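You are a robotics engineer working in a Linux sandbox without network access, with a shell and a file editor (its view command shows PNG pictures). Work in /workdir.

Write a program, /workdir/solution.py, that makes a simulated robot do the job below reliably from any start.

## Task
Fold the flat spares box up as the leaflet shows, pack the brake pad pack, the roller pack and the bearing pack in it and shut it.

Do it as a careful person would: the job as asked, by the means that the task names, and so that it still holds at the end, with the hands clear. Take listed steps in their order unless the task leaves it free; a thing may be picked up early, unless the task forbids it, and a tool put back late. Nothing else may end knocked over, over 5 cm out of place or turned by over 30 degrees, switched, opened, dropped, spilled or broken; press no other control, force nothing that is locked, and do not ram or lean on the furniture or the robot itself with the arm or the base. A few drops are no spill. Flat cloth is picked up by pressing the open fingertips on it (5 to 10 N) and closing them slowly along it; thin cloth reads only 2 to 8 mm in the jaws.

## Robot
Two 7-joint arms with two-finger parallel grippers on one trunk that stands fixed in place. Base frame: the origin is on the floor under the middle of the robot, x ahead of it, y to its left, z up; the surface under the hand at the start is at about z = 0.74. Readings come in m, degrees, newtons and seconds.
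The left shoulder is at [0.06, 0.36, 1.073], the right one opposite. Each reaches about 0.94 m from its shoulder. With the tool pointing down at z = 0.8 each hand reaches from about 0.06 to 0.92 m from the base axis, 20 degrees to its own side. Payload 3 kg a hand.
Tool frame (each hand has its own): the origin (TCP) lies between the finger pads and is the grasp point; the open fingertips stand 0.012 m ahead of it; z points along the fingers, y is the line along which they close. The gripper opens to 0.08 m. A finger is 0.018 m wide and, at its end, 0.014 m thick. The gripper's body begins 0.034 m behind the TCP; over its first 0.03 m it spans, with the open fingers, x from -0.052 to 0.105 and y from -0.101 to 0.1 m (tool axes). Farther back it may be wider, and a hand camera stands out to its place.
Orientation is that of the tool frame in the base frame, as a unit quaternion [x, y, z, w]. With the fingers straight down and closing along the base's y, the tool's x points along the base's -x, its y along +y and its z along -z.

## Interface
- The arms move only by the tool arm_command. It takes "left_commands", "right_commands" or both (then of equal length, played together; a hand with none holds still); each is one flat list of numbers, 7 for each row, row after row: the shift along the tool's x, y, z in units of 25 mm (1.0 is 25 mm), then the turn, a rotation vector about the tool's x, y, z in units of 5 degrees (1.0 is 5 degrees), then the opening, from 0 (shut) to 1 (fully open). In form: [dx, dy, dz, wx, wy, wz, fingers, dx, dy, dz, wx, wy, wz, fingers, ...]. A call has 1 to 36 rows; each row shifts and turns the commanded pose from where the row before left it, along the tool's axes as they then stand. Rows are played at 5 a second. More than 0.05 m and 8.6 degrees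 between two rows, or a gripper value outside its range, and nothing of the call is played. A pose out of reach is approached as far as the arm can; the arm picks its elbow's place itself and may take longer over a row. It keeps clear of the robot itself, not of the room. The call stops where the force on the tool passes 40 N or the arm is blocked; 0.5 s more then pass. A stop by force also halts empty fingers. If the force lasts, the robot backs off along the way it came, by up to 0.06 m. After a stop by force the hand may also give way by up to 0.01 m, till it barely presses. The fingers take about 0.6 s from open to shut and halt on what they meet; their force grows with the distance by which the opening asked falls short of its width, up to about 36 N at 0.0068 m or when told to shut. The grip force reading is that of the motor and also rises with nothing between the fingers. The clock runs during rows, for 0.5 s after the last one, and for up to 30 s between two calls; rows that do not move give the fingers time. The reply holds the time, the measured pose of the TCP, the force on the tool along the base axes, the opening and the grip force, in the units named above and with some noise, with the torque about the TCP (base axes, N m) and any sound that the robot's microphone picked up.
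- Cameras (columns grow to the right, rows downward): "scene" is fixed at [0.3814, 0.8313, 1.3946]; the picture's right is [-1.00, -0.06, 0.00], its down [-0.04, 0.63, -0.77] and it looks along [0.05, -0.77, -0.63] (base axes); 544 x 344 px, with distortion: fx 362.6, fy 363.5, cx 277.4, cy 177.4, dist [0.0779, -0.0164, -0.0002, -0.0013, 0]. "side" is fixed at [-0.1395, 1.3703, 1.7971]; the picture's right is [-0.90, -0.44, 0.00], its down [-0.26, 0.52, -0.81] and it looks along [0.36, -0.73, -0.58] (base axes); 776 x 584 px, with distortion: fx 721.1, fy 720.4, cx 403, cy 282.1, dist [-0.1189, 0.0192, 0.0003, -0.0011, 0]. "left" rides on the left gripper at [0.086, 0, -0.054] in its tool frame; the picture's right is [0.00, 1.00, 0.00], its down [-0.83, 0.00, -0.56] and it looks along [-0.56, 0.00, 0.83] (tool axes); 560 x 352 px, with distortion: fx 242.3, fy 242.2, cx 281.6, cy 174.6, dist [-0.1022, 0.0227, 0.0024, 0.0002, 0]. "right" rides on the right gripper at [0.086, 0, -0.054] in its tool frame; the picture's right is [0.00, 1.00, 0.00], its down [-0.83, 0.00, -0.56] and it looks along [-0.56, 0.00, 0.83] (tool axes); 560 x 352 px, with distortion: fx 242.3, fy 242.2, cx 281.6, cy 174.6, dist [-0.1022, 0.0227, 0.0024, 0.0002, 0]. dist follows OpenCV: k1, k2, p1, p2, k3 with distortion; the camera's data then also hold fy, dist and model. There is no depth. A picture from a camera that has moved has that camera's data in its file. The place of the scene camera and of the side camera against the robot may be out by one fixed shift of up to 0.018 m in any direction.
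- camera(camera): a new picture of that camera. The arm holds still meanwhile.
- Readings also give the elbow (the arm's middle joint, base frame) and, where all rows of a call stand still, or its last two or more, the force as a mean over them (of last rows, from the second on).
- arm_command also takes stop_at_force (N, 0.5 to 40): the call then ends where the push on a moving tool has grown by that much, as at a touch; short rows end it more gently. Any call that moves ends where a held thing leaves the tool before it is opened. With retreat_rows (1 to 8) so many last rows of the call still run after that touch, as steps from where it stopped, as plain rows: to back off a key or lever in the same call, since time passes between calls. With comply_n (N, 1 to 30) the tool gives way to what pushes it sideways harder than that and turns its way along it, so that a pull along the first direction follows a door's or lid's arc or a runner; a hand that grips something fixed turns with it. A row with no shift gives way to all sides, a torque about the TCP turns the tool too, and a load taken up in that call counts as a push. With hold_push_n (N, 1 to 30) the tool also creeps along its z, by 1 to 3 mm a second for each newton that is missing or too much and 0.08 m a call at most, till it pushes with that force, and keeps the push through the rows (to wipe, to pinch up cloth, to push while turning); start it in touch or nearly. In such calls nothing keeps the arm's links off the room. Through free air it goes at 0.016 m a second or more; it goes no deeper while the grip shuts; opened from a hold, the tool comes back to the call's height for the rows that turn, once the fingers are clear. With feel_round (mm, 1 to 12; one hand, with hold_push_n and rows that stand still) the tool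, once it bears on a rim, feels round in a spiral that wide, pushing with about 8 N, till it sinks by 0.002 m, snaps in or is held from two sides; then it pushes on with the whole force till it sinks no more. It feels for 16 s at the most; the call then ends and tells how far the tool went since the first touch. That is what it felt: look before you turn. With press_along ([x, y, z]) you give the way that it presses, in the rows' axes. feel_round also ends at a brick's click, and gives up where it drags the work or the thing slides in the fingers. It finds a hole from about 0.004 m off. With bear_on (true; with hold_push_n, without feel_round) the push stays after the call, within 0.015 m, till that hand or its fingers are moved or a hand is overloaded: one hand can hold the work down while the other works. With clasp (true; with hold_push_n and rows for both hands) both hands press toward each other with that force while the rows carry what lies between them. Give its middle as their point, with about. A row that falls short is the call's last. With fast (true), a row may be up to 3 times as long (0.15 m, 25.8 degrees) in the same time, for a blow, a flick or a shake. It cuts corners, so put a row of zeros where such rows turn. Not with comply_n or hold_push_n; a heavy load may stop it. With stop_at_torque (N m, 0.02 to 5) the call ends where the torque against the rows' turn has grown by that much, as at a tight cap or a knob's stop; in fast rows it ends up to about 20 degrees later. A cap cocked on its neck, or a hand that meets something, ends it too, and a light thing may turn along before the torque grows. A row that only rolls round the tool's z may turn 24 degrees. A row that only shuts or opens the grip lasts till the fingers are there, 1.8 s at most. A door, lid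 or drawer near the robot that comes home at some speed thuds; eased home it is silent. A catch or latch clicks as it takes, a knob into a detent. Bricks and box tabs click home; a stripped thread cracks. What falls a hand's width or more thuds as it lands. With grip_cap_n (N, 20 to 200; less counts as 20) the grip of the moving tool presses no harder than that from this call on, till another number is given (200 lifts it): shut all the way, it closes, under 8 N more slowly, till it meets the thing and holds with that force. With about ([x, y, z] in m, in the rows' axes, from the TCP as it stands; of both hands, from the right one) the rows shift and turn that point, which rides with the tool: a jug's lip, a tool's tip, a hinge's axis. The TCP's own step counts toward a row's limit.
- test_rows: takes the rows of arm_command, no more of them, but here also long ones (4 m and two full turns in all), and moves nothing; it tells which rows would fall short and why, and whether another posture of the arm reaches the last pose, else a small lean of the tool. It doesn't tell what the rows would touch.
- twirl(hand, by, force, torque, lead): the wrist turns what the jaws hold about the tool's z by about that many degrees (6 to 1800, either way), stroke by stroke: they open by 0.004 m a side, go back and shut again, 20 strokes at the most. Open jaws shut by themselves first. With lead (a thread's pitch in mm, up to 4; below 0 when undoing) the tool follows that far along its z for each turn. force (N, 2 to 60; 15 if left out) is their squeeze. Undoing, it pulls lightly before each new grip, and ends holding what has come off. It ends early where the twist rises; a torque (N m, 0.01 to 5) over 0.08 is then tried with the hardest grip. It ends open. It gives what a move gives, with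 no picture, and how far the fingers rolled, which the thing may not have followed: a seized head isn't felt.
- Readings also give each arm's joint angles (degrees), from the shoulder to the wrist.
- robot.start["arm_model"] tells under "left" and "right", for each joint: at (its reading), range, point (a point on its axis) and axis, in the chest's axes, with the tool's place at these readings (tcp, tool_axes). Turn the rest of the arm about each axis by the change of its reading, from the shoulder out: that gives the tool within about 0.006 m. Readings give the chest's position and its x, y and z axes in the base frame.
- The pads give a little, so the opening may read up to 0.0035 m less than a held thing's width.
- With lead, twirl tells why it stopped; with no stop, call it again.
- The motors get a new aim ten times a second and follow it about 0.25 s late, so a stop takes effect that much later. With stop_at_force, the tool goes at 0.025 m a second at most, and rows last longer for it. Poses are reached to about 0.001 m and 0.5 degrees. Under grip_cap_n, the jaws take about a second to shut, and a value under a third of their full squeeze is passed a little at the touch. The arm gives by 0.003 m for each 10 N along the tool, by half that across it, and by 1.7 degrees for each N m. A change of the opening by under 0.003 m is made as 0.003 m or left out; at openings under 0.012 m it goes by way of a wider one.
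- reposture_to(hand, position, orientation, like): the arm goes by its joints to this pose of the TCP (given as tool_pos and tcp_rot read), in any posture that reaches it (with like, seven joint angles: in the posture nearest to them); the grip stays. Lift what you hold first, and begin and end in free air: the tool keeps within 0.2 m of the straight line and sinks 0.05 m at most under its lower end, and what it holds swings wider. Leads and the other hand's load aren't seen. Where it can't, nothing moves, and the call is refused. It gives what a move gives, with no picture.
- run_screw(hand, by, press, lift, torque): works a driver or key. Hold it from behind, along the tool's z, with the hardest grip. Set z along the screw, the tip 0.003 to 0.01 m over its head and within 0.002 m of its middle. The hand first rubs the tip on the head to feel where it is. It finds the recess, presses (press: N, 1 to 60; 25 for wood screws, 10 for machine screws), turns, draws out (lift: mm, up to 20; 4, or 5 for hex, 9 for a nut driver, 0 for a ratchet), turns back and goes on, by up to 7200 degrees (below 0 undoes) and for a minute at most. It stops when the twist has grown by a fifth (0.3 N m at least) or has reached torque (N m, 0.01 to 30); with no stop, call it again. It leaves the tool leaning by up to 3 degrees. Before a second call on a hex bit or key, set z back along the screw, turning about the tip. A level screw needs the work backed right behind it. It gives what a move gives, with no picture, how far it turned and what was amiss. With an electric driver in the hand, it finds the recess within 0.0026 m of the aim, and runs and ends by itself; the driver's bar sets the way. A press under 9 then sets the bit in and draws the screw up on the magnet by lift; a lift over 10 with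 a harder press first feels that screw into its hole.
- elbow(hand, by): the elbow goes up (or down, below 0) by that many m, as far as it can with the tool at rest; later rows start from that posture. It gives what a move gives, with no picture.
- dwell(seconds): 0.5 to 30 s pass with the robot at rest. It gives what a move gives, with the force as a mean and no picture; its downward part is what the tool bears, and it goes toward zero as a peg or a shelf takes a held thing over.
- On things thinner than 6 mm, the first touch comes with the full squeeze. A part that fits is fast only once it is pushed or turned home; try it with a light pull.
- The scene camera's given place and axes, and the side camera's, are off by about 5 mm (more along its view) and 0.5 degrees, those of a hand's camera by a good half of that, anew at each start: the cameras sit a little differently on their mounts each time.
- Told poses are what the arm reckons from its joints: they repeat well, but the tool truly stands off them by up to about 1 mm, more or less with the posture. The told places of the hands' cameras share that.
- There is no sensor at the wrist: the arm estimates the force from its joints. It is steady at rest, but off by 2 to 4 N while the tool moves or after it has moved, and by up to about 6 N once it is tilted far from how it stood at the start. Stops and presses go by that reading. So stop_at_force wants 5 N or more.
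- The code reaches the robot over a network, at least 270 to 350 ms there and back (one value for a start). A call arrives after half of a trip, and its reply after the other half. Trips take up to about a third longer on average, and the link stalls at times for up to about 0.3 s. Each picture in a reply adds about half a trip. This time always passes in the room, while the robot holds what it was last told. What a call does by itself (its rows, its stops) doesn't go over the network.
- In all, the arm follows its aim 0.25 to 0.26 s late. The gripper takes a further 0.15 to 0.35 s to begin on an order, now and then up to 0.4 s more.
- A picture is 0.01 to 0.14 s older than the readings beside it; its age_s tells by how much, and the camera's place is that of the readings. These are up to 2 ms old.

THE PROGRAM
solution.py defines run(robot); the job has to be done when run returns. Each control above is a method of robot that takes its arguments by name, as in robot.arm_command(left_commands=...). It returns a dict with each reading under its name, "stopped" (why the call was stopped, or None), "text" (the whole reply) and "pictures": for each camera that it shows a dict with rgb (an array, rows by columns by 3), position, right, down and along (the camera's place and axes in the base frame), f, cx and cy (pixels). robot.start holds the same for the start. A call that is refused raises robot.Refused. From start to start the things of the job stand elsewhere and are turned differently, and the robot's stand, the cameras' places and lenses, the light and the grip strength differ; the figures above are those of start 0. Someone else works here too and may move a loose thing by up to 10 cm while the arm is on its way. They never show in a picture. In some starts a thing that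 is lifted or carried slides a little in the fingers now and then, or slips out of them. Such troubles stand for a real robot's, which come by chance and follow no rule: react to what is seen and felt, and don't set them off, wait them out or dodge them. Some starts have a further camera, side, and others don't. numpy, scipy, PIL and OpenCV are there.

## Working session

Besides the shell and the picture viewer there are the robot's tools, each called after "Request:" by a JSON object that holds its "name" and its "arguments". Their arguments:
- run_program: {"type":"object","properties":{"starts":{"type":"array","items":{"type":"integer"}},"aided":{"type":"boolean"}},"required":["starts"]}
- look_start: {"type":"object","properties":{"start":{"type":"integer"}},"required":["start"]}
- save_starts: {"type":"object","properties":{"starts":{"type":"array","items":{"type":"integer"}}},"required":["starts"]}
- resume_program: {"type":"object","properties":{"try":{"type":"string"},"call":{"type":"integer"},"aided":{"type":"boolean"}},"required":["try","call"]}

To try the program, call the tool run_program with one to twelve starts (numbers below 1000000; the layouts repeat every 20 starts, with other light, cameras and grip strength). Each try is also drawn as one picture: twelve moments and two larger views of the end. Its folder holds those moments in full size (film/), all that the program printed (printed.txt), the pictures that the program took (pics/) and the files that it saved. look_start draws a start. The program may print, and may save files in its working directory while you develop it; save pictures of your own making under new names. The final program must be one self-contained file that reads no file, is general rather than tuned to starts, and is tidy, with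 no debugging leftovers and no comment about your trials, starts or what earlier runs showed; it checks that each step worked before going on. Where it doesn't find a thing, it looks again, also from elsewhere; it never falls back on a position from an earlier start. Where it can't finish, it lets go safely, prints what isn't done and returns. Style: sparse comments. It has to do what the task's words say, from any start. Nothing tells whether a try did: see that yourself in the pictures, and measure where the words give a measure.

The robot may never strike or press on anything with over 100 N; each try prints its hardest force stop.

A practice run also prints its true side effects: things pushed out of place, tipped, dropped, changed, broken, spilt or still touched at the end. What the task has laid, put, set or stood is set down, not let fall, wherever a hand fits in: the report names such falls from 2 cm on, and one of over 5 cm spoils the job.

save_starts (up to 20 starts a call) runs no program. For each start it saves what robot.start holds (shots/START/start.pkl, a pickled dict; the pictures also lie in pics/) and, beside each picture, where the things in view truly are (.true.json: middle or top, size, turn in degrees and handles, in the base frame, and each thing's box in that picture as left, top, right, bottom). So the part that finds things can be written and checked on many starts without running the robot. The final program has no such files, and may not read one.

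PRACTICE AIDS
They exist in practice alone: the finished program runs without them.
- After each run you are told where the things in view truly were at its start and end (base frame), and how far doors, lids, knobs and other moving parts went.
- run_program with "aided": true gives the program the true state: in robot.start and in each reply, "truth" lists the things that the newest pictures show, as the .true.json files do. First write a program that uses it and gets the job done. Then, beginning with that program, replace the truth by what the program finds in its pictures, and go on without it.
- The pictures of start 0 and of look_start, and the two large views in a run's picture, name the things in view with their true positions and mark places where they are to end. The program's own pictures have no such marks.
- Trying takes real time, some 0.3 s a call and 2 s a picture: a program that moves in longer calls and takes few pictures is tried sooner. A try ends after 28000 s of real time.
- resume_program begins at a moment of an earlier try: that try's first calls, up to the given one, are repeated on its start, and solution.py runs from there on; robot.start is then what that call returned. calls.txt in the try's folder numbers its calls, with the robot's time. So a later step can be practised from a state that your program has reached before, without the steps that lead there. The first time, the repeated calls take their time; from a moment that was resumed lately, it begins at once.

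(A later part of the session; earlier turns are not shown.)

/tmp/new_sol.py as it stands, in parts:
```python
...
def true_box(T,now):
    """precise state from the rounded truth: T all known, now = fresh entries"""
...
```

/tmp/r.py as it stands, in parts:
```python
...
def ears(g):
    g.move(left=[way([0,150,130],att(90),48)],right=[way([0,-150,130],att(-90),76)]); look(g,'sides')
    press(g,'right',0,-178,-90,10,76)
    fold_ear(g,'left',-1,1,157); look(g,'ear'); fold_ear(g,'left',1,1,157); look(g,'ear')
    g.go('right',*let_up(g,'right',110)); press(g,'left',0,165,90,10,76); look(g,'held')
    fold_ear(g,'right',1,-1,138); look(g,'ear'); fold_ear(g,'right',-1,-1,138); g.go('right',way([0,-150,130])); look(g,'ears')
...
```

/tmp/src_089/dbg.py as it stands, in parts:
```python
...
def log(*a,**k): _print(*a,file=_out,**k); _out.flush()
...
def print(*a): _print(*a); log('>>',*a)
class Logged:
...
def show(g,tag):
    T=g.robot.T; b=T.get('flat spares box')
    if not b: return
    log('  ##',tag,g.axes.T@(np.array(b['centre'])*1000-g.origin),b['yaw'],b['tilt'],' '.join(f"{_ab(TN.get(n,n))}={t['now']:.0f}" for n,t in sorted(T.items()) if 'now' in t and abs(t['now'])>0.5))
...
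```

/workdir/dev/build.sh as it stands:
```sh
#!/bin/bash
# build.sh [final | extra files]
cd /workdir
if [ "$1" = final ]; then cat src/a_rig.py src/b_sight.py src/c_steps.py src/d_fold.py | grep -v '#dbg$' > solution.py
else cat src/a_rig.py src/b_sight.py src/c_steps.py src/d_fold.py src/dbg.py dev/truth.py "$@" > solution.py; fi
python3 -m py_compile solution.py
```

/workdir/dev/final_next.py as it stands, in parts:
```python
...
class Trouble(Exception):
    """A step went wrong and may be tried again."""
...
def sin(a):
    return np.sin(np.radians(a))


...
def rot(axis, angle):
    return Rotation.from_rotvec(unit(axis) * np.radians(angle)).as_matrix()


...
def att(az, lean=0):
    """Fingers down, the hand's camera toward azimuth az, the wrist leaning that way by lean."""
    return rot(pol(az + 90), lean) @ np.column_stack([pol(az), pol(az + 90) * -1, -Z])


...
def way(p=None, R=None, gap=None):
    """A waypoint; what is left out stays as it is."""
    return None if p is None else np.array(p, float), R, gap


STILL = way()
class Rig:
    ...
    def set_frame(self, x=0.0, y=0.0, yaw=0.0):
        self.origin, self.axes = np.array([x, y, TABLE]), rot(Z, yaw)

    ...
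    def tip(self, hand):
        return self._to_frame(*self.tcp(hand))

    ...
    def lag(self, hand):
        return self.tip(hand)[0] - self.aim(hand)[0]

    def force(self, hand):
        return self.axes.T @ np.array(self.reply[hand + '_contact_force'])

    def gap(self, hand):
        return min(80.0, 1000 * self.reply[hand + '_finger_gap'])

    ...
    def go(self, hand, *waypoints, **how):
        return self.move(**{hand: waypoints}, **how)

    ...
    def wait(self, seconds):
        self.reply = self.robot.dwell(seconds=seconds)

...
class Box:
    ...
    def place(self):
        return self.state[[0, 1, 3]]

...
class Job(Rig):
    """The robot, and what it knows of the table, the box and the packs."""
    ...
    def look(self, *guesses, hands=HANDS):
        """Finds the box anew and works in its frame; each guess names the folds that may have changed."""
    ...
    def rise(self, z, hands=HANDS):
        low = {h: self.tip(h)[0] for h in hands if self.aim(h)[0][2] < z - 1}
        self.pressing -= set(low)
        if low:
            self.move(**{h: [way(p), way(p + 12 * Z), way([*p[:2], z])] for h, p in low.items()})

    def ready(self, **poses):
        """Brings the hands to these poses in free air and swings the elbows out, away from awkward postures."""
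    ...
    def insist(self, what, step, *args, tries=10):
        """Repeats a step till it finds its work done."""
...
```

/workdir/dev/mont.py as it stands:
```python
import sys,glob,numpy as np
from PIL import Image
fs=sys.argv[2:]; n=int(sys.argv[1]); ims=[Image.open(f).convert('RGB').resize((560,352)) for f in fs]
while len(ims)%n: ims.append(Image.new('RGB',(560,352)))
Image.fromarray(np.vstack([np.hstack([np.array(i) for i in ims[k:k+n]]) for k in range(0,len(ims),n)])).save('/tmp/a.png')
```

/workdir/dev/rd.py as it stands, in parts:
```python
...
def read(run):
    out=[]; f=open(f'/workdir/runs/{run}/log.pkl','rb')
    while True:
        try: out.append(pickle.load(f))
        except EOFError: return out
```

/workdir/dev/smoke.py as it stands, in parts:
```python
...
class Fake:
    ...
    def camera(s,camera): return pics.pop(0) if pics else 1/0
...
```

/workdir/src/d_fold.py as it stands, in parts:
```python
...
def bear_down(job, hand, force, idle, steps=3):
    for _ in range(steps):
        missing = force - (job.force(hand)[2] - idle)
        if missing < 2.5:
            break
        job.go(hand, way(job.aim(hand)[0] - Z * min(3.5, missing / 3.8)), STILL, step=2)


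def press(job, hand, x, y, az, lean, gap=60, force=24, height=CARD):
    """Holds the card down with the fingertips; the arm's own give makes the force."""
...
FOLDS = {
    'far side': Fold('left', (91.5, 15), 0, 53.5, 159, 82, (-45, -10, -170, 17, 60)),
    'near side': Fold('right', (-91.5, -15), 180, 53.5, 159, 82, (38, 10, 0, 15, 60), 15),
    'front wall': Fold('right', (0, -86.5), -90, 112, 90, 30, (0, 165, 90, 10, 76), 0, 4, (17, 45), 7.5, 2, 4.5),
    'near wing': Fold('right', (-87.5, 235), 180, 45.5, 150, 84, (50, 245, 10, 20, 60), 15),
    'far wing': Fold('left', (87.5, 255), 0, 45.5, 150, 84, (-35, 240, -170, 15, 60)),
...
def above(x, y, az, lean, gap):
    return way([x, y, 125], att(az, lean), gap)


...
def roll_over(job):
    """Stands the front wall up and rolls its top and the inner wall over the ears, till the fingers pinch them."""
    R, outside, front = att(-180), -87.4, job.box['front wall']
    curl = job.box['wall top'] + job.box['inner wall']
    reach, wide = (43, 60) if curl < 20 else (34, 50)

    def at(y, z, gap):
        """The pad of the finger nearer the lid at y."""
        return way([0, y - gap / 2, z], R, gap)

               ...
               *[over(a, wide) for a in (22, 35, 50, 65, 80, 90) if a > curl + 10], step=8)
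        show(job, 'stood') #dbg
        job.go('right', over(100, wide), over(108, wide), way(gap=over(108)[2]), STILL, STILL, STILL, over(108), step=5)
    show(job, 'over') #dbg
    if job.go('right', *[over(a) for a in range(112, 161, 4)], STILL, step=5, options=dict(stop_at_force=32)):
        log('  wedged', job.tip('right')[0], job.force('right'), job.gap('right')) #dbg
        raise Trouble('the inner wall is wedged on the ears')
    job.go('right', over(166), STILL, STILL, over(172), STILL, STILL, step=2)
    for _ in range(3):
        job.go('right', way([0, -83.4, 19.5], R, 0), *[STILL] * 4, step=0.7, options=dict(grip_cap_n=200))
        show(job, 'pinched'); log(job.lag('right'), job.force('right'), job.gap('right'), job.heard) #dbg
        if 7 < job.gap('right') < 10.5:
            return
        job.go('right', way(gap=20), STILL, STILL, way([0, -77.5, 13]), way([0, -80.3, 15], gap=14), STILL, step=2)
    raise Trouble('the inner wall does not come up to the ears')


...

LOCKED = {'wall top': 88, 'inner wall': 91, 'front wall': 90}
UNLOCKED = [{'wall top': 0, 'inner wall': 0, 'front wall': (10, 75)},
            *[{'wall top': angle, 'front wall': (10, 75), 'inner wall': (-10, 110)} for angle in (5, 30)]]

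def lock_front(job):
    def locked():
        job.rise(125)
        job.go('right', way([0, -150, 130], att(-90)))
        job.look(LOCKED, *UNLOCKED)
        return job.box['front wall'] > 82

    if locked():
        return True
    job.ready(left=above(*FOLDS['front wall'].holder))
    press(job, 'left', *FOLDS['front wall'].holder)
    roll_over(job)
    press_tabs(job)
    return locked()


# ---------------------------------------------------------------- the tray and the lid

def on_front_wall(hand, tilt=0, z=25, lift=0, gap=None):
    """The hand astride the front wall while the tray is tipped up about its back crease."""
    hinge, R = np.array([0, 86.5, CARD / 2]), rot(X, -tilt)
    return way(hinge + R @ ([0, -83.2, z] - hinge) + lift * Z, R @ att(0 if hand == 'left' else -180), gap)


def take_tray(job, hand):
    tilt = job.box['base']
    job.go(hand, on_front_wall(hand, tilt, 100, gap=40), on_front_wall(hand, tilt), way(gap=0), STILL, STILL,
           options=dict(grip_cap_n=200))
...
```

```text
truly, at the end (base frame, m): flat spares box middle [0.482, 0.009, 0.741], turned 8.0 degrees; brake pad pack middle [0.512, -0.01, 0.753], turned 98.0 degrees; flat spares box inside top [0.482, 0.011, 0.743], turned 8.0 degrees; roller pack middle [0.445, -0.013, 0.753], turned -172.0 degrees; bearing pack middle [0.475, 0.056, 0.752], turned 98.0 degrees; flat spares box wall top middle [0.493, -0.074, 0.794], turned to 91.2 degrees (shut 90.0, open 0.0); flat spares box front wall middle [0.494, -0.077, 0.768], turned to 89.5 degrees (shut 90.0, open 0.0); flat spares box inner wall middle [0.493, -0.07, 0.768], turned to 89.1 degrees (shut 90.0, open 0.0); flat spares box lid flap middle [0.492, -0.066, 0.77], turned to 85.5 degrees (shut 90.0, open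 0.0); flat spares box left front ear middle [0.432, -0.082, 0.768], turned to 89.6 degrees (shut 90.0, open 0.0); flat spares box right front ear middle [0.555, -0.065, 0.768], turned to 89.6 degrees (shut 90.0, open 0.0); flat spares box lid middle [0.481, 0.016, 0.793], turned to 93.1 degrees (shut 90.0, open 0.0); flat spares box left lid wing middle [0.395, 0.001, 0.773], turned to 90.1 degrees (shut 90.0, open 0.0); flat spares box right lid wing middle [0.568, 0.025, 0.773], turned to 89.7 degrees (shut 90.0, open 0.0); flat spares box left side middle [0.391, -0.004, 0.768], turned to 89.4 degrees (shut 90.0, open 0.0); flat spares box right side middle [0.573, 0.022, 0.768], turned to 89.4 degrees (shut 90.0, open 0.0)
truly, parts that move: flat spares box right side turns from 90 (shut) to 0 (open) degrees: 0 at the start, 0 to 156.4 on the way, 89.4 at the end; flat spares box right back ear turns from 90 (shut) to 0 (open) degrees: 0 at the start, -62 to 158.1 on the way, 89.5 at the end; flat spares box right front ear turns from 90 (shut) to 0 (open) degrees: -0 at the start, -64 to 137.4 on the way, 89.6 at the end; flat spares box right lid wing turns from 90 (shut) to 0 (open) degrees: 0 at the start, 0 to 151.7 on the way, 89.7 at the end; flat spares box back wall turns from 90 (shut) to 0 (open) degrees: -0 at the start, -0.3 to 90.5 on the way, 87.7 at the end; flat spares box front wall turns from 90 (shut) to 0 (open) degrees: -0 at the start, -0.1 to 91.2 on the way, 89.5 at the end; flat spares box lid turns from 90 (shut) to 0 (open) degrees: 0 at the start, -1.2 to 93.2 on the way, 93.1 at the end; flat spares box wall top turns from 90 (shut) to 0 (open) degrees: -0 at the start, -1.2 to 91.4 on the way, 91.2 at the end
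The box is folded, packed and shut.

start 151: the program ran to its end; ended at 989 s after 440 calls; force stops 0; side effects: none; picture: runs/101_start151/film.png
truly, at the start (base frame, m): flat spares box middle [0.538, 0.15, 0.741], turned -28.0 degrees; brake pad pack middle [0.437, -0.236, 0.75], turned -109.0 degrees; flat spares box inside top [0.539, 0.151, 0.743], turned -28.0 degrees; roller pack middle [0.652, -0.15, 0.75], turned -123.0 degrees; bearing pack middle [0.563, -0.179, 0.749], turned -94.0 degrees; flat spares box left side middle [0.434, 0.205, 0.741], turned to 0.0 degrees (shut 90.0, open 0.0); flat spares box left back ear middle [0.486, 0.304, 0.741], turned to 0.0 degrees (shut 90.0, open 0.0); flat spares box back wall middle [0.591, 0.25, 0.741], turned to -0.0 degrees (shut 90.0, open 0.0); flat spares box left front ear middle [0.381, 0.105, 0.741], turned to -0.0 degrees (shut 90.0, open 0.0); flat spares box left lid wing middle [0.547, 0.399, 0.741], turned to 0.0 degrees (shut 90.0, open 0.0); flat spares box front wall middle [0.485, 0.05, 0.741], turned to -0.0 degrees (shut 90.0, open 0.0); flat spares box lid middle [0.641, 0.346, 0.741], turned to 0.0 degrees (shut 90.0, open 0.0); flat spares box wall top middle [0.472, 0.023, 0.741], turned to -0.0 degrees (shut 90.0, open 0.0); flat spares box inner wall middle [0.458, -0.003, 0.741], turned to -0.0 degrees (shut 90.0, open 0.0); flat spares box right side middle [0.643, 0.095, 0.741], turned to 0.0 degrees (shut 90.0, open 0.0); flat spares box right back ear middle [0.695, 0.195, 0.741], turned to 0.0 degrees (shut 90.0, open 0.0)
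truly, at the end (base frame, m): flat spares box middle [0.531, 0.01, 0.741], turned 8.0 degrees; brake pad pack middle [0.561, -0.011, 0.753], turned -82.0 degrees; flat spares box inside top [0.531, 0.012, 0.743], turned 8.0 degrees; roller pack middle [0.491, -0.011, 0.753], turned -172.0 degrees; bearing pack middle [0.524, 0.058, 0.752], turned -82.0 degrees; flat spares box wall top middle [0.543, -0.072, 0.794], turned to 91.0 degrees (shut 90.0, open 0.0); flat spares box front wall middle [0.543, -0.076, 0.768], turned to 89.5 degrees (shut 90.0, open 0.0); flat spares box lid flap middle [0.542, -0.065, 0.771], turned to 85.7 degrees (shut 90.0, open 0.0); flat spares box inner wall middle [0.542, -0.069, 0.768], turned to 89.5 degrees (shut 90.0, open 0.0); flat spares box left front ear middle [0.481, -0.081, 0.768], turned to 89.6 degrees (shut 90.0, open 0.0); flat spares box right front ear middle [0.605, -0.064, 0.768], turned to 89.6 degrees (shut 90.0, open 0.0); flat spares box lid middle [0.53, 0.018, 0.794], turned to 92.8 degrees (shut 90.0, open 0.0); flat spares box left lid wing middle [0.445, 0.002, 0.773], turned to 90.6 degrees (shut 90.0, open 0.0); flat spares box right lid wing middle [0.617, 0.026, 0.773], turned to 89.0 degrees (shut 90.0, open 0.0); flat spares box left side middle [0.441, -0.002, 0.768], turned to 89.4 degrees (shut 90.0, open 0.0); flat spares box right side middle [0.622, 0.023, 0.768], turned to 89.4 degrees (shut 90.0, open 0.0)
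truly, parts that move: flat spares box left side turns from 90 (shut) to 0 (open) degrees: 0 at the start, 0 to 158.3 on the way, 89.4 at the end; flat spares box left back ear turns from 90 (shut) to 0 (open) degrees: 0 at the start, -70 to 157.3 on the way, 89.5 at the end; flat spares box back wall turns from 90 (shut) to 0 (open) degrees: -0 at the start, -0.6 to 90.5 on the way, 87.6 at the end; flat spares box left front ear turns from 90 (shut) to 0 (open) degrees: -0 at the start, -70 to 138.8 on the way, 89.6 at the end; flat spares box left lid wing turns from 90 (shut) to 0 (open) degrees: 0 at the start, 0 to 153.7 on the way, 90.6 at the end; flat spares box front wall turns from 90 (shut) to 0 (open) degrees: -0 at the start, -0.1 to 91.2 on the way, 89.5 at the end; flat spares box lid turns from 90 (shut) to 0 (open) degrees: 0 at the start, -1.2 to 92.8 on the way, 92.8 at the end; flat spares box wall top turns from 90 (shut) to 0 (open) degrees: -0 at the start, -1 to 91 on the way, 91 at the end
Not done yet: slide the blank within reach of both hands.
The box is folded, packed and shut.

start 153: the program ran to its end; ended at 1023 s after 462 calls; force stops 2, the hardest at 40 N; side effects: none; picture: runs/101_start153/film.png
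truly, at the start (base frame, m): flat spares box middle [0.402, 0.223, 0.741], turned 4.0 degrees; brake pad pack middle [0.291, -0.12, 0.75], turned -78.0 degrees; flat spares box inside top [0.402, 0.225, 0.743], turned 4.0 degrees; roller pack middle [0.446, -0.044, 0.75], turned -167.0 degrees; bearing pack middle [0.475, -0.149, 0.749], turned -132.0 degrees; flat spares box right back ear middle [0.512, 0.343, 0.741], turned to 0.0 degrees (shut 90.0, open 0.0); flat spares box right side middle [0.52, 0.231, 0.741], turned to 0.0 degrees (shut 90.0, open 0.0); flat spares box right lid wing middle [0.494, 0.454, 0.741], turned to 0.0 degrees (shut 90.0, open 0.0); leaflet middle [0.749, 0.196, 0.873], turned -99.0 degrees; flat spares box back wall middle [0.394, 0.336, 0.741], turned to -0.0 degrees (shut 90.0, open 0.0); flat spares box lid middle [0.387, 0.444, 0.741], turned to 0.0 degrees (shut 90.0, open 0.0); flat spares box right front ear middle [0.527, 0.119, 0.741], turned to -0.0 degrees (shut 90.0, open 0.0); flat spares box lid flap middle [0.38, 0.547, 0.741], turned to 0.0 degrees (shut 90.0, open 0.0); flat spares box front wall middle [0.41, 0.11, 0.741], turned to -0.0 degrees (shut 90.0, open 0.0); flat spares box left back ear middle [0.277, 0.327, 0.741], turned to 0.0 degrees (shut 90.0, open 0.0); flat spares box left lid wing middle [0.279, 0.44, 0.741], turned to 0.0 degrees (shut 90.0, open 0.0)
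truly, at the end (base frame, m): flat spares box middle [0.481, 0.009, 0.741], turned 8.0 degrees; brake pad pack middle [0.511, -0.012, 0.753], turned -82.0 degrees; flat spares box inside top [0.481, 0.011, 0.743], turned 8.0 degrees; roller pack middle [0.441, -0.014, 0.753], turned -171.0 degrees; bearing pack middle [0.473, 0.057, 0.752], turned -81.0 degrees; flat spares box wall top middle [0.493, -0.073, 0.794], turned to 92.3 degrees (shut 90.0, open 0.0); flat spares box front wall middle [0.493, -0.077, 0.768], turned to 89.5 degrees (shut 90.0, open 0.0); flat spares box inner wall middle [0.492, -0.07, 0.768], turned to 88.2 degrees (shut 90.0, open 0.0); flat spares box lid flap middle [0.492, -0.066, 0.768], turned to 84.4 degrees (shut 90.0, open 0.0); flat spares box left front ear middle [0.431, -0.082, 0.768], turned to 89.6 degrees (shut 90.0, open 0.0); flat spares box right front ear middle [0.555, -0.064, 0.768], turned to 89.6 degrees (shut 90.0, open 0.0); flat spares box lid middle [0.48, 0.016, 0.792], turned to 94.0 degrees (shut 90.0, open 0.0); flat spares box left lid wing middle [0.394, 0.001, 0.771], turned to 90.5 degrees (shut 90.0, open 0.0); flat spares box right lid wing middle [0.567, 0.026, 0.771], turned to 89.5 degrees (shut 90.0, open 0.0); flat spares box left side middle [0.39, -0.004, 0.768], turned to 89.6 degrees (shut 90.0, open 0.0); flat spares box right side middle [0.572, 0.022, 0.768], turned to 89.6 degrees (shut 90.0, open 0.0)
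truly, parts that move: flat spares box right back ear turns from 90 (shut) to 0 (open) degrees: 0 at the start, -61.6 to 156.8 on the way, 89.6 at the end; flat spares box right side turns from 90 (shut) to 0 (open) degrees: 0 at the start, 0 to 156 on the way, 89.6 at the end; flat spares box right lid wing turns from 90 (shut) to 0 (open) degrees: 0 at the start, -0.1 to 151.9 on the way, 89.5 at the end; flat spares box back wall turns from 90 (shut) to 0 (open) degrees: -0 at the start, -0.6 to 90.5 on the way, 87.7 at the end; flat spares box lid turns from 90 (shut) to 0 (open) degrees: 0 at the start, -1.2 to 94 on the way, 94 at the end; flat spares box right front ear turns from 90 (shut) to 0 (open) degrees: -0 at the start, -62.7 to 138 on the way, 89.6 at the end; flat spares box lid flap turns from 90 (shut) to 0 (open) degrees: 0 at the start, -0.1 to 109.9 on the way, 84.4 at the end; flat spares box front wall turns from 90 (shut) to 0 (open) degrees: -0 at the start, -0.3 to 91.2 on the way, 89.5 at the end
Not done yet: fold up the front wall (stopped in row 9 (left hand): the force on the tool passed its limit at 40 N (the readings are from after the stop); the commanded pose is now the measured one).
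Not done yet: fold up the flap (stopped in row 6 (left hand): the force on the tool passed its limit at 40 N (the readings are from after the stop); the commanded pose is now the measured one).
The box is folded, packed and shut.
```

```bash
cd /workdir && R=runs/101_start143; awk '$1>=195 && $1<=345 {printf "%s:%d%s ", $1, $2, ($4=="camera"?"C":($4=="dwell"?"D":($4=="arm_command"?"":"R")))}' $R/calls.txt; echo; ls $R/pics/*_right.png | sort -V | xargs -n1 basename | tr '\n' ' ' | sed 's/_right.png//g'; echo; ls runs/101_start147/pics/*_right.png | sort -V | tail -4 | head -1
```

```text
195:433C 196:436 197:438 198:441 199:442 200:443 201:447 202:454 203:458 204:461 205:464 206:467 207:468 208:471 209:473 210:475 211:478 212:479C 213:479C 214:483 215:485R 216:486 217:489 218:490 219:492 220:496 221:499 222:502 223:505 224:509 225:511 226:515 227:517 228:520 229:522 230:523 231:525 232:528 233:529 234:531 235:532 236:535 237:537 238:538 239:539 240:542 241:544 242:545 243:548 244:550 245:553 246:554 247:556 248:557 249:559 250:561 251:564 252:566 253:567 254:569 255:571 256:573 257:575 258:578 259:579C 260:579C 261:583 262:585 263:588R 264:588C 265:589C 266:593 267:599 268:603D 269:606 270:610 271:612 272:614R 273:618R 274:619C 275:619C 276:623 277:623C 278:623C 279:626 280:628 281:630 282:631 283:633 284:635 285:637 286:638 287:639 288:641 289:642 290:644 291:645 292:647 293:650 294:654 295:656 296:656C 297:659 298:666 299:674D 300:677 301:679 302:680C 303:680C 304:682 305:684 306:685C 307:685C 308:687 309:690 310:691 311:693 312:695 313:696 314:698 315:700 316:701 317:702 318:703 319:706 320:707 321:708 322:712 323:716 324:718 325:718C 326:721 327:728 328:737D 329:739 330:741 331:742C 332:742C 333:747 334:749R 335:751 336:751C 337:752C 338:755 339:758 340:759 341:761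 342:762 343:764 344:766 345:768 
000 010 016 021 024 036 041 043 056 061 074 080 110 115 135 144 151 169 172 192 195 224 232 235 255 305 311 321 325 344 351 355 382 387 413 418 424 430 433 436 440 443 446 449 452 
runs/101_start147/pics/443_right.png
```

```bash
cd /workdir && R=runs/101_start143/pics; python3 dev/mont.py 3 $R/255_right.png $R/305_right.png $R/311_right.png $R/320_left.png $R/321_right.png runs/101_start147/pics/443_right.png
```

```text
(no output)
```

View /tmp/a.png

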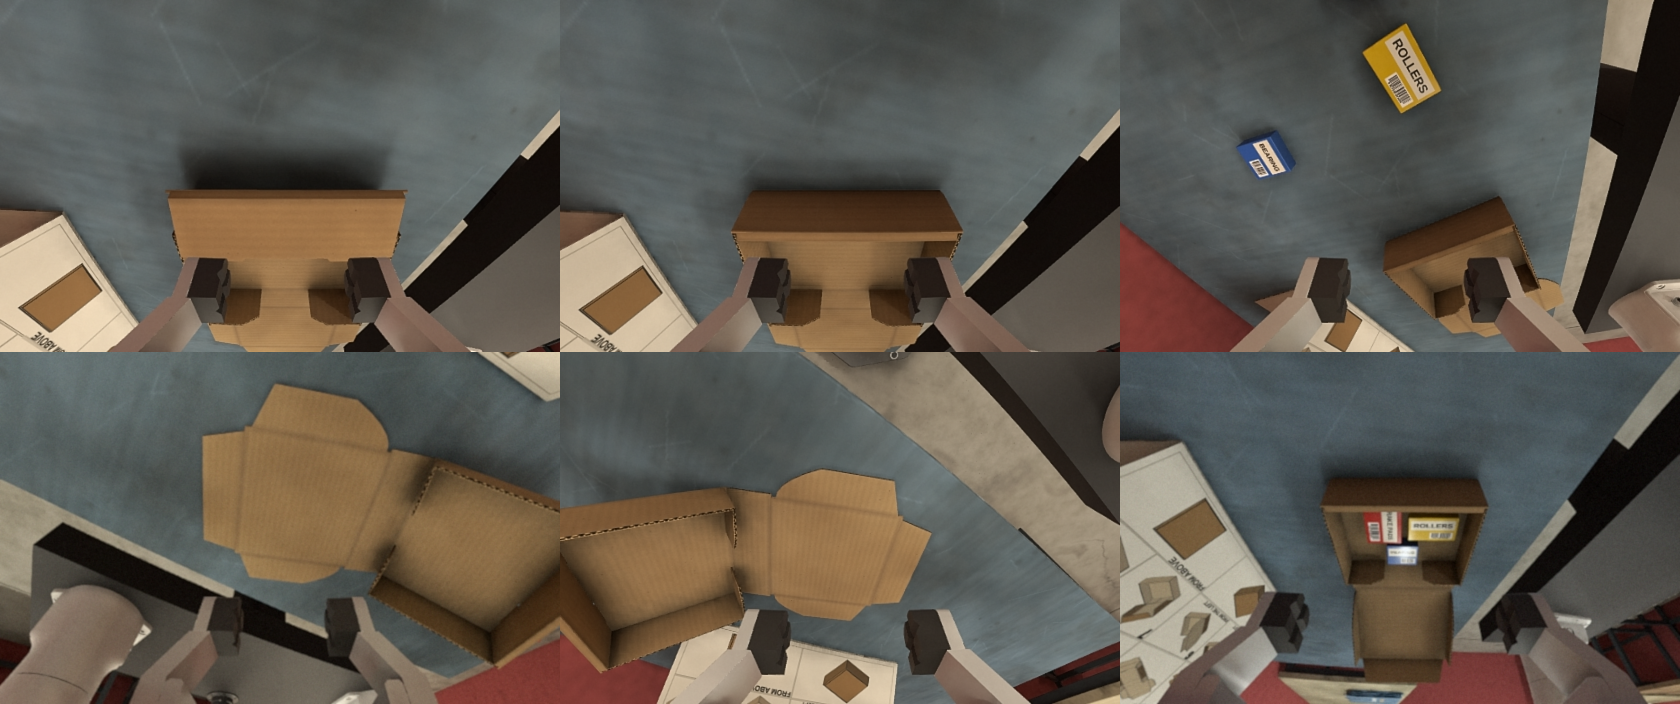

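```bash
cd /workdir && cat > /tmp/body.py <<'EOF'


def run(robot):
    job = Job(robot)
    T = {t['name'].replace('flat spares box ', ''): t for t in robot.camera(camera='left')['truth']}
    b = T['flat spares box']
    job.set_frame(b['centre'][0] * 1000, b['centre'][1] * 1000, b['yaw'])

    def state(tag):
        T = {}
        for c in ('left', 'right'):
            T.update({t['name'].replace('flat spares box ', ''): t for t in robot.camera(camera=c)['truth']})
            if 'inner wall' in T and 'wall top' in T and 'front wall' in T: break
        a = [T[n]['now'] if n in T else -1 for n in ('front wall', 'wall top', 'inner wall')]
        w, t, i = a[0] - 90, a[0] - 90 + a[1], a[0] - 90 + a[1] + a[2]
        print(tag, a, 'tab y %.2f' % (53.3 * sin(w) + 6.7 * sin(t) + 53 * sin(i) - 6.7), job.tip('right')[0].round(1), 'gap %.1f' % job.gap('right'), job.reply['right_grip_force'], job.force('right').round(0), job.heard)
    state('start')
    job.pressing.add('left')
    (_, middle, _), thick, idle = job.tip('right')[0], job.gap('right'), job.force('right')[2]
    R, job.heard = rot(X, -8) @ att(-180), ''
    job.go('right', way([0, middle, 19], gap=13), *[STILL] * 4)
    state('open')
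    for nudge in (1.2, 2.2, 3.2, 4.2, 0.4, 5.2):
        y = middle + thick / 2 - job.gap('right') / 2 - nudge
        job.go('right', way([0, y, 14], R), way([0, y, 4]), STILL, step=1.4, turn=4)
        bear_down(job, 'right', 32, idle, 5)
        state('%.1f' % nudge)
        if 'click' in job.heard:
            break
        job.go('right', way([0, y, 14]), step=4)
    job.go('right', way([0, y, 14]), way([0, middle, 18], att(-180), 24), STILL, way(gap=46), STILL, STILL, step=3)
    state('released')
EOF
dev/build.sh /tmp/body.py
```

```text
(no output)
```

Request:
{"name": "resume_program", "arguments": {"try": "101_start143", "call": 226, "aided": true}}

```text
start 143: the program ran to its end; ended at 529 s after 10 calls; force stops 1, the hardest at 40 N; side effects: spares box lid is still touched; picture: runs/102_start143/film.png
truly, at the start (base frame, m): flat spares box middle [0.412, 0.055, 0.741], turned 7.0 degrees; brake pad pack middle [0.333, -0.18, 0.75], turned 125.0 degrees; flat spares box inside top [0.411, 0.057, 0.743], turned 7.0 degrees; roller pack middle [0.462, -0.253, 0.75], turned 105.0 degrees; bearing pack middle [0.593, -0.128, 0.749], turned 89.0 degrees; leaflet middle [0.751, 0.285, 0.873], turned -78.0 degrees; flat spares box right back ear middle [0.514, 0.182, 0.741], turned to 0.0 degrees (shut 90.0, open 0.0); flat spares box right lid wing middle [0.489, 0.292, 0.741], turned to 0.0 degrees (shut 90.0, open 0.0); flat spares box right side middle [0.529, 0.071, 0.741], turned to 0.0 degrees (shut 90.0, open 0.0); flat spares box back wall middle [0.397, 0.168, 0.741], turned to -0.0 degrees (shut 90.0, open 0.0); flat spares box inner wall middle [0.434, -0.116, 0.741], turned to -0.0 degrees (shut 90.0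, open 0.0); flat spares box lid middle [0.383, 0.275, 0.741], turned to 0.0 degrees (shut 90.0, open 0.0); flat spares box wall top middle [0.43, -0.087, 0.741], turned to -0.0 degrees (shut 90.0, open 0.0); flat spares box right front ear middle [0.543, -0.041, 0.741], turned to -0.0 degrees (shut 90.0, open 0.0); flat spares box lid flap middle [0.37, 0.377, 0.741], turned to 0.0 degrees (shut 90.0, open 0.0); flat spares box front wall middle [0.426, -0.057, 0.741], turned to -0.0 degrees (shut 90.0, open 0.0)
truly, at the end (base frame, m): flat spares box middle [0.445, 0.05, 0.742], turned 15.0 degrees; brake pad pack middle [0.471, -0.368, 0.75], turned 90.0 degrees; flat spares box inside top [0.444, 0.052, 0.743], turned 15.0 degrees; roller pack middle [0.462, -0.253, 0.75], turned 105.0 degrees; bearing pack middle [0.645, -0.205, 0.749], turned 90.0 degrees; flat spares box front wall middle [0.466, -0.034, 0.768], turned to 89.5 degrees (shut 90.0, open 0.0); flat spares box inner wall middle [0.465, -0.027, 0.768], turned to 87.5 degrees (shut 90.0, open 0.0); flat spares box wall top middle [0.466, -0.031, 0.794], turned to 91.7 degrees (shut 90.0, open 0.0); flat spares box back wall middle [0.416, 0.16, 0.741], turned to -0.1 degrees (shut 90.0, open 0.0); flat spares box lid middle [0.389, 0.264, 0.741], turned to 0.1 degrees (shut 90.0, open 0.0); flat spares box right front ear middle [0.526, -0.015, 0.768], turned to 89.6 degrees (shut 90.0, open 0.0); flat spares box left front ear middle [0.405, -0.046, 0.768], turned to 89.6 degrees (shut 90.0, open 0.0); flat spares box right back ear middle [0.484, 0.145, 0.768], turned to 92.9 degrees (shut 90.0, open 0.0); flat spares box left back ear middle [0.363, 0.114, 0.768], turned to 92.7 degrees (shut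 90.0, open 0.0); flat spares box right lid wing middle [0.492, 0.295, 0.742], turned to 0.4 degrees (shut 90.0, open 0.0); flat spares box right side middle [0.533, 0.073, 0.768], turned to 89.6 degrees (shut 90.0, open 0.0)
truly, parts that move: flat spares box right back ear turns from 90 (shut) to 0 (open) degrees: 0 at the start, -62.7 to 157.6 on the way, 92.9 at the end; flat spares box right lid wing turns from 90 (shut) to 0 (open) degrees: 0 at the start, 0 to 0.4 on the way, 0.4 at the end; flat spares box right side turns from 90 (shut) to 0 (open) degrees: 0 at the start, 0 to 156.2 on the way, 89.6 at the end; flat spares box back wall turns from 90 (shut) to 0 (open) degrees: -0 at the start, -1.2 to 6.3 on the way, -0.1 at the end; flat spares box inner wall turns from 90 (shut) to 0 (open) degrees: -0 at the start, -0.7 to 109.8 on the way, 87.5 at the end; flat spares box lid turns from 90 (shut) to 0 (open) degrees: 0 at the start, -0.1 to 4.2 on the way, 0.1 at the end; flat spares box wall top turns from 90 (shut) to 0 (open) degrees: -0 at the start, -1 to 97.7 on the way, 91.7 at the end; flat spares box right front ear turns from 90 (shut) to 0 (open) degrees: -0 at the start, -63.4 to 139.1 on the way, 89.6 at the end
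start [90.0, 70.3, 109.8] tab y -0.48 [ -0.7 -83.7  20.6] gap 8.9 38.9 [0. 5. 1.] 
open [89.7, 75.9, 103.1] tab y 0.71 [ -0.2 -84.8  17.6] gap 13.1 1.0 [-1.  2.  2.] 
1.2 [89.8, 92.1, 88.1] tab y -0.19 [  1.6 -85.4  10. ] gap 12.9 0.1 [-9.  0. 31.] click, click
released [89.5, 91.7, 87.5] tab y 0.74 [ -0.5 -84.9  17. ] gap 45.4 0.2 [-1. -1.  3.] click, click
```

```bash
cd /workdir && python3 - <<'EOF'
s=open('/tmp/body.py').read()
s=s[:s.index("    job.pressing.add('left')")]
open('/tmp/body0.py','w').write(s)
EOF
dev/build.sh /tmp/body0.py
```

```text
(no output)
```

Request:
{"name": "resume_program", "arguments": {"try": "101_start143", "call": 234, "aided": true}}

```text
start 143: the program ran to its end; ended at 532 s after 2 calls; force stops 0; side effects: spares box front is still touched; spares box inner is still touched; spares box lid is still touched; spares box roll is still touched; picture: runs/103_start143/film.png
truly, at the start (base frame, m): flat spares box middle [0.412, 0.055, 0.741], turned 7.0 degrees; brake pad pack middle [0.333, -0.18, 0.75], turned 125.0 degrees; flat spares box inside top [0.411, 0.057, 0.743], turned 7.0 degrees; roller pack middle [0.462, -0.253, 0.75], turned 105.0 degrees; bearing pack middle [0.593, -0.128, 0.749], turned 89.0 degrees; leaflet middle [0.751, 0.285, 0.873], turned -78.0 degrees; flat spares box right back ear middle [0.514, 0.182, 0.741], turned to 0.0 degrees (shut 90.0, open 0.0); flat spares box right lid wing middle [0.489, 0.292, 0.741], turned to 0.0 degrees (shut 90.0, open 0.0); flat spares box right side middle [0.529, 0.071, 0.741], turned to 0.0 degrees (shut 90.0, open 0.0); flat spares box back wall middle [0.397, 0.168, 0.741], turned to -0.0 degrees (shut 90.0, open 0.0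); flat spares box inner wall middle [0.434, -0.116, 0.741], turned to -0.0 degrees (shut 90.0, open 0.0); flat spares box lid middle [0.383, 0.275, 0.741], turned to 0.0 degrees (shut 90.0, open 0.0); flat spares box wall top middle [0.43, -0.087, 0.741], turned to -0.0 degrees (shut 90.0, open 0.0); flat spares box right front ear middle [0.543, -0.041, 0.741], turned to -0.0 degrees (shut 90.0, open 0.0); flat spares box lid flap middle [0.37, 0.377, 0.741], turned to 0.0 degrees (shut 90.0, open 0.0); flat spares box front wall middle [0.426, -0.057, 0.741], turned to -0.0 degrees (shut 90.0, open 0.0)
truly, at the end (base frame, m): flat spares box middle [0.444, 0.05, 0.742], turned 15.0 degrees; brake pad pack middle [0.471, -0.368, 0.75], turned 90.0 degrees; flat spares box inside top [0.444, 0.051, 0.743], turned 15.0 degrees; roller pack middle [0.462, -0.253, 0.75], turned 105.0 degrees; bearing pack middle [0.645, -0.205, 0.749], turned 90.0 degrees; flat spares box front wall middle [0.466, -0.034, 0.768], turned to 89.7 degrees (shut 90.0, open 0.0); flat spares box inner wall middle [0.464, -0.027, 0.771], turned to 106.9 degrees (shut 90.0, open 0.0); flat spares box wall top middle [0.465, -0.031, 0.796], turned to 70.1 degrees (shut 90.0, open 0.0); flat spares box back wall middle [0.416, 0.159, 0.741], turned to -0.2 degrees (shut 90.0, open 0.0); flat spares box lid middle [0.389, 0.264, 0.741], turned to 0.1 degrees (shut 90.0, open 0.0); flat spares box left front ear middle [0.405, -0.047, 0.769], turned to 89.6 degrees (shut 90.0, open 0.0); flat spares box right back ear middle [0.485, 0.145, 0.769], turned to 92.9 degrees (shut 90.0, open 0.0); flat spares box left back ear middle [0.363, 0.113, 0.769], turned to 92.7 degrees (shut 90.0, open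 0.0); flat spares box right lid wing middle [0.492, 0.294, 0.742], turned to 0.4 degrees (shut 90.0, open 0.0); flat spares box right side middle [0.534, 0.073, 0.768], turned to 88.7 degrees (shut 90.0, open 0.0); flat spares box left side middle [0.355, 0.027, 0.768], turned to 88.7 degrees (shut 90.0, open 0.0)
truly, parts that move: flat spares box right back ear turns from 90 (shut) to 0 (open) degrees: 0 at the start, 0 to 92.9 on the way, 92.9 at the end; flat spares box right lid wing turns from 90 (shut) to 0 (open) degrees: 0 at the start, 0 to 0.4 on the way, 0.4 at the end; flat spares box right side turns from 90 (shut) to 0 (open) degrees: 0 at the start, 0 to 88.7 on the way, 88.7 at the end; flat spares box back wall turns from 90 (shut) to 0 (open) degrees: -0 at the start, -1 to -0 on the way, -0.2 at the end; flat spares box inner wall turns from 90 (shut) to 0 (open) degrees: -0 at the start, -0 to 109.8 on the way, 106.9 at the end; flat spares box lid turns from 90 (shut) to 0 (open) degrees: 0 at the start, 0 to 0.8 on the way, 0.1 at the end; flat spares box wall top turns from 90 (shut) to 0 (open) degrees: -0 at the start, -0 to 70.3 on the way, 70.1 at the end; flat spares box right front ear turns from 90 (shut) to 0 (open) degrees: -0 at the start, -0 to -0 on the way, -0 at the end
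start [89.7, 70.1, 106.9] tab y 2.36 [  0.4 -83.7  12. ] gap 13.9 3.8 [-10.   3.  32.]
```

Request:
{"name": "resume_program", "arguments": {"try": "101_start143", "call": 258, "aided": true}}

```text
start 143: the program ran to its end; ended at 580 s after 2 calls; force stops 0; side effects: none; picture: runs/104_start143/film.png
truly, at the start (base frame, m): flat spares box middle [0.412, 0.055, 0.741], turned 7.0 degrees; brake pad pack middle [0.333, -0.18, 0.75], turned 125.0 degrees; flat spares box inside top [0.411, 0.057, 0.743], turned 7.0 degrees; roller pack middle [0.462, -0.253, 0.75], turned 105.0 degrees; bearing pack middle [0.593, -0.128, 0.749], turned 89.0 degrees; leaflet middle [0.751, 0.285, 0.873], turned -78.0 degrees; flat spares box right back ear middle [0.514, 0.182, 0.741], turned to 0.0 degrees (shut 90.0, open 0.0); flat spares box right lid wing middle [0.489, 0.292, 0.741], turned to 0.0 degrees (shut 90.0, open 0.0); flat spares box right side middle [0.529, 0.071, 0.741], turned to 0.0 degrees (shut 90.0, open 0.0); flat spares box back wall middle [0.397, 0.168, 0.741], turned to -0.0 degrees (shut 90.0, open 0.0); flat spares box inner wall middle [0.434, -0.116, 0.741], turned to -0.0 degrees (shut 90.0, open 0.0); flat spares box lid middle [0.383, 0.275, 0.741], turned to 0.0 degrees (shut 90.0, open 0.0); flat spares box wall top middle [0.43, -0.087, 0.741], turned to -0.0 degrees (shut 90.0, open 0.0); flat spares box right front ear middle [0.543, -0.041, 0.741], turned to -0.0 degrees (shut 90.0, open 0.0); flat spares box lid flap middle [0.37, 0.377, 0.741], turned to 0.0 degrees (shut 90.0, open 0.0); flat spares box front wall middle [0.426, -0.057, 0.741], turned to -0.0 degrees (shut 90.0, open 0.0)
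truly, at the end (base frame, m): flat spares box middle [0.445, 0.048, 0.742], turned 15.0 degrees; brake pad pack middle [0.471, -0.368, 0.75], turned 90.0 degrees; flat spares box inside top [0.444, 0.049, 0.743], turned 15.0 degrees; roller pack middle [0.462, -0.253, 0.75], turned 105.0 degrees; bearing pack middle [0.645, -0.205, 0.749], turned 90.0 degrees; flat spares box wall top middle [0.466, -0.033, 0.796], turned to 69.7 degrees (shut 90.0, open 0.0); flat spares box front wall middle [0.467, -0.036, 0.768], turned to 89.8 degrees (shut 90.0, open 0.0); flat spares box inner wall middle [0.465, -0.029, 0.771], turned to 108.0 degrees (shut 90.0, open 0.0); flat spares box right front ear middle [0.527, -0.017, 0.769], turned to 89.6 degrees (shut 90.0, open 0.0); flat spares box lid middle [0.389, 0.262, 0.741], turned to 0.2 degrees (shut 90.0, open 0.0); flat spares box back wall middle [0.416, 0.157, 0.742], turned to -0.3 degrees (shut 90.0, open 0.0); flat spares box left front ear middle [0.405, -0.049, 0.769], turned to 89.6 degrees (shut 90.0, open 0.0); flat spares box right back ear middle [0.485, 0.143, 0.769], turned to 92.8 degrees (shut 90.0, open 0.0); flat spares box left back ear middle [0.363, 0.111, 0.769], turned to 92.6 degrees (shut 90.0, open 0.0); flat spares box right lid wing middle [0.492, 0.292, 0.742], turned to 0.4 degrees (shut 90.0, open 0.0); flat spares box left lid wing middle [0.284, 0.238, 0.742], turned to 0.5 degrees (shut 90.0, open 0.0)
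truly, parts that move: flat spares box right back ear turns from 90 (shut) to 0 (open) degrees: 0 at the start, 0 to 92.9 on the way, 92.8 at the end; flat spares box right lid wing turns from 90 (shut) to 0 (open) degrees: 0 at the start, 0 to 0.4 on the way, 0.4 at the end; flat spares box right side turns from 90 (shut) to 0 (open) degrees: 0 at the start, 0 to 88.7 on the way, 88.6 at the end; flat spares box back wall turns from 90 (shut) to 0 (open) degrees: -0 at the start, -0.4 to 0.6 on the way, -0.3 at the end; flat spares box inner wall turns from 90 (shut) to 0 (open) degrees: -0 at the start, -0 to 108.4 on the way, 108 at the end; flat spares box lid turns from 90 (shut) to 0 (open) degrees: 0 at the start, 0 to 1 on the way, 0.2 at the end; flat spares box wall top turns from 90 (shut) to 0 (open) degrees: -0 at the start, -0 to 70.1 on the way, 69.7 at the end; flat spares box right front ear turns from 90 (shut) to 0 (open) degrees: -0 at the start, -0 to 89.6 on the way, 89.6 at the end
start [89.8, 69.7, 108.0] tab y 1.70 [   0.2 -148.6  130.5] gap 45.8 0.0 [-1. -1.  2.]
```

```bash
cd /workdir && python3 - <<'EOF'
p='src/d_fold.py'; s=open(p).read()
a=s.index("    for _ in range(3):\n        job.go('right', way([0, -83.4, 19.5], R, 0)")
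b=s.index("LOCKED = {'wall top': 88")
s=s[:a]+'''

def pinch_walls(job):
    """Squeezes the inner wall up to the ears, which draws its tabs over their slots."""
    for _ in range(3):
        job.go('right', way([0, -83.4, 19.5], att(-180), 0), *[STILL] * 4, step=0.7, options=dict(grip_cap_n=200))
        show(job, 'pinched'); log(job.lag('right'), job.force('right'), job.gap('right'), job.heard) #dbg
        if 7 < job.gap('right') < 10.5:
            return
        job.go('right', way(gap=20), STILL, STILL, way([0, -77.5, 13]), way([0, -80.3, 15], gap=14), STILL, step=2)
    raise Trouble('the inner wall does not come up to the ears')


def press_tabs(job, nudges):
    """The palm pushes the inner wall down, while the tilted inner finger keeps its tabs over their slots."""
    (_, middle, _), thick, idle = job.tip('right')[0], job.gap('right'), job.force('right')[2]
    job.go('right', way([0, middle - min(nudges[0], 2), 19], gap=13), *[STILL] * 4)
    for nudge in nudges:
        y = middle + thick / 2 - job.gap('right') / 2 - nudge
        job.go('right', way([0, y, 14], rot(X, -8) @ att(-180)), way([0, y, 4]), STILL, step=1.4, turn=4)
        bear_down(job, 'right', 32, idle, 5)
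        log('  tabs %.1f' % nudge, job.tip('right')[0], job.force('right'), job.gap('right'), job.reply['right_grip_force'], job.heard); show(job, '') #dbg
        if 'click' in job.heard:
            job.wait(3)
        job.go('right', way([0, y, 14]), step=3)
        if 'click' in job.heard:
            break
    job.go('right', way([0, middle - 1, 19], att(-180)), step=3)
    return 'click' in job.heard


'''+s[b:]
a=s.index("def lock_front(job):"); b=s.index("# ---------------------------------------------------------------- the tray and the lid")
s=s[:a]+'''def lock_front(job):
    """The wall may stand by friction alone, with the tabs beside their slots: only their click tells that it holds."""
    def stands():
        job.rise(125)
        job.go('right', way([0, -150, 130], att(-90)))
        job.look(LOCKED, *UNLOCKED)
        return job.box['front wall'] > 82

    rolled = stands()
    if rolled and 'click' in job.heard:
        return True
    job.heard = ''
    job.ready(left=above(*FOLDS['front wall'].holder))
    press(job, 'left', *FOLDS['front wall'].holder)
    if rolled:
        job.go('right', way([0, -83.4, 100], att(-180), 46), way([0, -83.4, 35]), way([0, -83.4, 19.5]), step=15)
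    else:
        roll_over(job)
    for nudges in ((1.2, 2.2), (2.2, 3.2), (1.2, 0.4), (3.2, 4.2)):
        pinch_walls(job)
        if press_tabs(job, nudges):
            break
    job.go('right', way(gap=24), STILL, way(gap=46), STILL, STILL, way([0, -83.4, 100]))
    return stands() and 'click' in job.heard


'''+s[b:]
s=s.replace('rolls its top and the inner wall over the ears, till the fingers pinch them."""','rolls its top and the inner wall over the ears."""')
open(p,'w').write(s)
EOF
grep -n -B4 -A3 "^def pinch_walls" src/d_fold.py; cat > /tmp/body.py <<'EOF'


def run(robot):
    job = Job(Logged(robot))
    job.robot.camera(camera='left'); job.robot.camera(camera='right'); job.robot.camera(camera='scene')
    job.box = true_box(job.robot.T, job.robot.now)
    job.set_frame(*job.box.place())
    job.insist('lock', lock_front)
    print(job.heard, [job.robot.T[n]['now'] for n in ('front wall', 'wall top', 'inner wall')])
EOF
dev/build.sh /tmp/body.py
```

```text
257-        raise Trouble('the inner wall is wedged on the ears')
258-    job.go('right', over(166), STILL, STILL, over(172), STILL, STILL, step=2)
259-
260-
261:def pinch_walls(job):
262-    """Squeezes the inner wall up to the ears, which draws its tabs over their slots."""
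263-    for _ in range(3):
264-        job.go('right', way([0, -83.4, 19.5], att(-180), 0), *[STILL] * 4, step=0.7, options=dict(grip_cap_n=200))
```

Request:
{"name": "resume_program", "arguments": {"try": "101_start143", "call": 258, "aided": true}}

```text
start 143: the program crashed; ended at 722 s after 46 calls; force stops 0; side effects: none; picture: runs/105_start143/film.png
truly, at the start (base frame, m): flat spares box middle [0.412, 0.055, 0.741], turned 7.0 degrees; brake pad pack middle [0.333, -0.18, 0.75], turned 125.0 degrees; flat spares box inside top [0.411, 0.057, 0.743], turned 7.0 degrees; roller pack middle [0.462, -0.253, 0.75], turned 105.0 degrees; bearing pack middle [0.593, -0.128, 0.749], turned 89.0 degrees; leaflet middle [0.751, 0.285, 0.873], turned -78.0 degrees; flat spares box right back ear middle [0.514, 0.182, 0.741], turned to 0.0 degrees (shut 90.0, open 0.0); flat spares box right lid wing middle [0.489, 0.292, 0.741], turned to 0.0 degrees (shut 90.0, open 0.0); flat spares box right side middle [0.529, 0.071, 0.741], turned to 0.0 degrees (shut 90.0, open 0.0); flat spares box back wall middle [0.397, 0.168, 0.741], turned to -0.0 degrees (shut 90.0, open 0.0); flat spares box inner wall middle [0.434, -0.116, 0.741], turned to -0.0 degrees (shut 90.0, open 0.0); flat spares box lid middle [0.383, 0.275, 0.741], turned to 0.0 degrees (shut 90.0, open 0.0); flat spares box wall top middle [0.43, -0.087, 0.741], turned to -0.0 degrees (shut 90.0, open 0.0); flat spares box right front ear middle [0.543, -0.041, 0.741], turned to -0.0 degrees (shut 90.0, open 0.0); flat spares box lid flap middle [0.37, 0.377, 0.741], turned to 0.0 degrees (shut 90.0, open 0.0); flat spares box front wall middle [0.426, -0.057, 0.741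], turned to -0.0 degrees (shut 90.0, open 0.0)
truly, at the end (base frame, m): flat spares box middle [0.445, 0.048, 0.742], turned 15.0 degrees; brake pad pack middle [0.471, -0.368, 0.75], turned 90.0 degrees; flat spares box inside top [0.444, 0.049, 0.743], turned 15.0 degrees; roller pack middle [0.462, -0.253, 0.75], turned 105.0 degrees; bearing pack middle [0.645, -0.205, 0.749], turned 90.0 degrees; flat spares box wall top middle [0.466, -0.033, 0.796], turned to 69.7 degrees (shut 90.0, open 0.0); flat spares box front wall middle [0.467, -0.036, 0.768], turned to 89.8 degrees (shut 90.0, open 0.0); flat spares box inner wall middle [0.465, -0.029, 0.771], turned to 108.0 degrees (shut 90.0, open 0.0); flat spares box right front ear middle [0.527, -0.017, 0.769], turned to 89.6 degrees (shut 90.0, open 0.0); flat spares box left front ear middle [0.405, -0.049, 0.769], turned to 89.6 degrees (shut 90.0, open 0.0); flat spares box right back ear middle [0.485, 0.143, 0.769], turned to 92.8 degrees (shut 90.0, open 0.0); flat spares box left back ear middle [0.363, 0.111, 0.769], turned to 92.6 degrees (shut 90.0, open 0.0); flat spares box lid middle [0.389, 0.262, 0.741], turned to 0.2 degrees (shut 90.0, open 0.0); flat spares box back wall middle [0.416, 0.157, 0.742], turned to -0.3 degrees (shut 90.0, open 0.0); flat spares box right lid wing middle [0.492, 0.292, 0.742], turned to 0.4 degrees (shut 90.0, open 0.0); flat spares box left lid wing middle [0.284, 0.238, 0.742], turned to 0.5 degrees (shut 90.0, open 0.0)
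truly, parts that move: flat spares box right back ear turns from 90 (shut) to 0 (open) degrees: 0 at the start, 0 to 92.8 on the way, 92.8 at the end; flat spares box right lid wing turns from 90 (shut) to 0 (open) degrees: 0 at the start, 0 to 0.4 on the way, 0.4 at the end; flat spares box right side turns from 90 (shut) to 0 (open) degrees: 0 at the start, 0 to 88.6 on the way, 88.6 at the end; flat spares box back wall turns from 90 (shut) to 0 (open) degrees: -0 at the start, -0.3 to -0 on the way, -0.3 at the end; flat spares box inner wall turns from 90 (shut) to 0 (open) degrees: -0 at the start, -0 to 108 on the way, 108 at the end; flat spares box lid turns from 90 (shut) to 0 (open) degrees: 0 at the start, 0 to 0.2 on the way, 0.2 at the end; flat spares box wall top turns from 90 (shut) to 0 (open) degrees: -0 at the start, -0 to 69.7 on the way, 69.7 at the end; flat spares box right front ear turns from 90 (shut) to 0 (open) degrees: -0 at the start, -0 to 89.6 on the way, 89.6 at the end
Not done yet: lock (the box is not seen where it should be).
Not done yet: lock (the box is not seen where it should be).
Not done yet: lock (the box is not seen where it should be).
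Not done yet: lock (the box is not seen where it should be).
Not done yet: lock (the box is not seen where it should be).
Not done yet: lock (the box is not seen where it should be).
Not done yet: lock (the box is not seen where it should be).
Not done yet: lock (the box is not seen where it should be).
Not done yet: lock (the box is not seen where it should be).
Not done yet: lock (the box is not seen where it should be).
Traceback (most recent call last):
  File "solution.py", line 1642, in run
    job.insist('lock', lock_front)
    ~~~~~~~~~~^^^^^^^^^^^^^^^^^^^^
  File "solution.py", line 1615, in _dinsist
    return _insist(g,what,*a,**k)
  File "solution.py", line 829, in insist
    raise Unfinished(what)
<run_path>.Unfinished: lock
```

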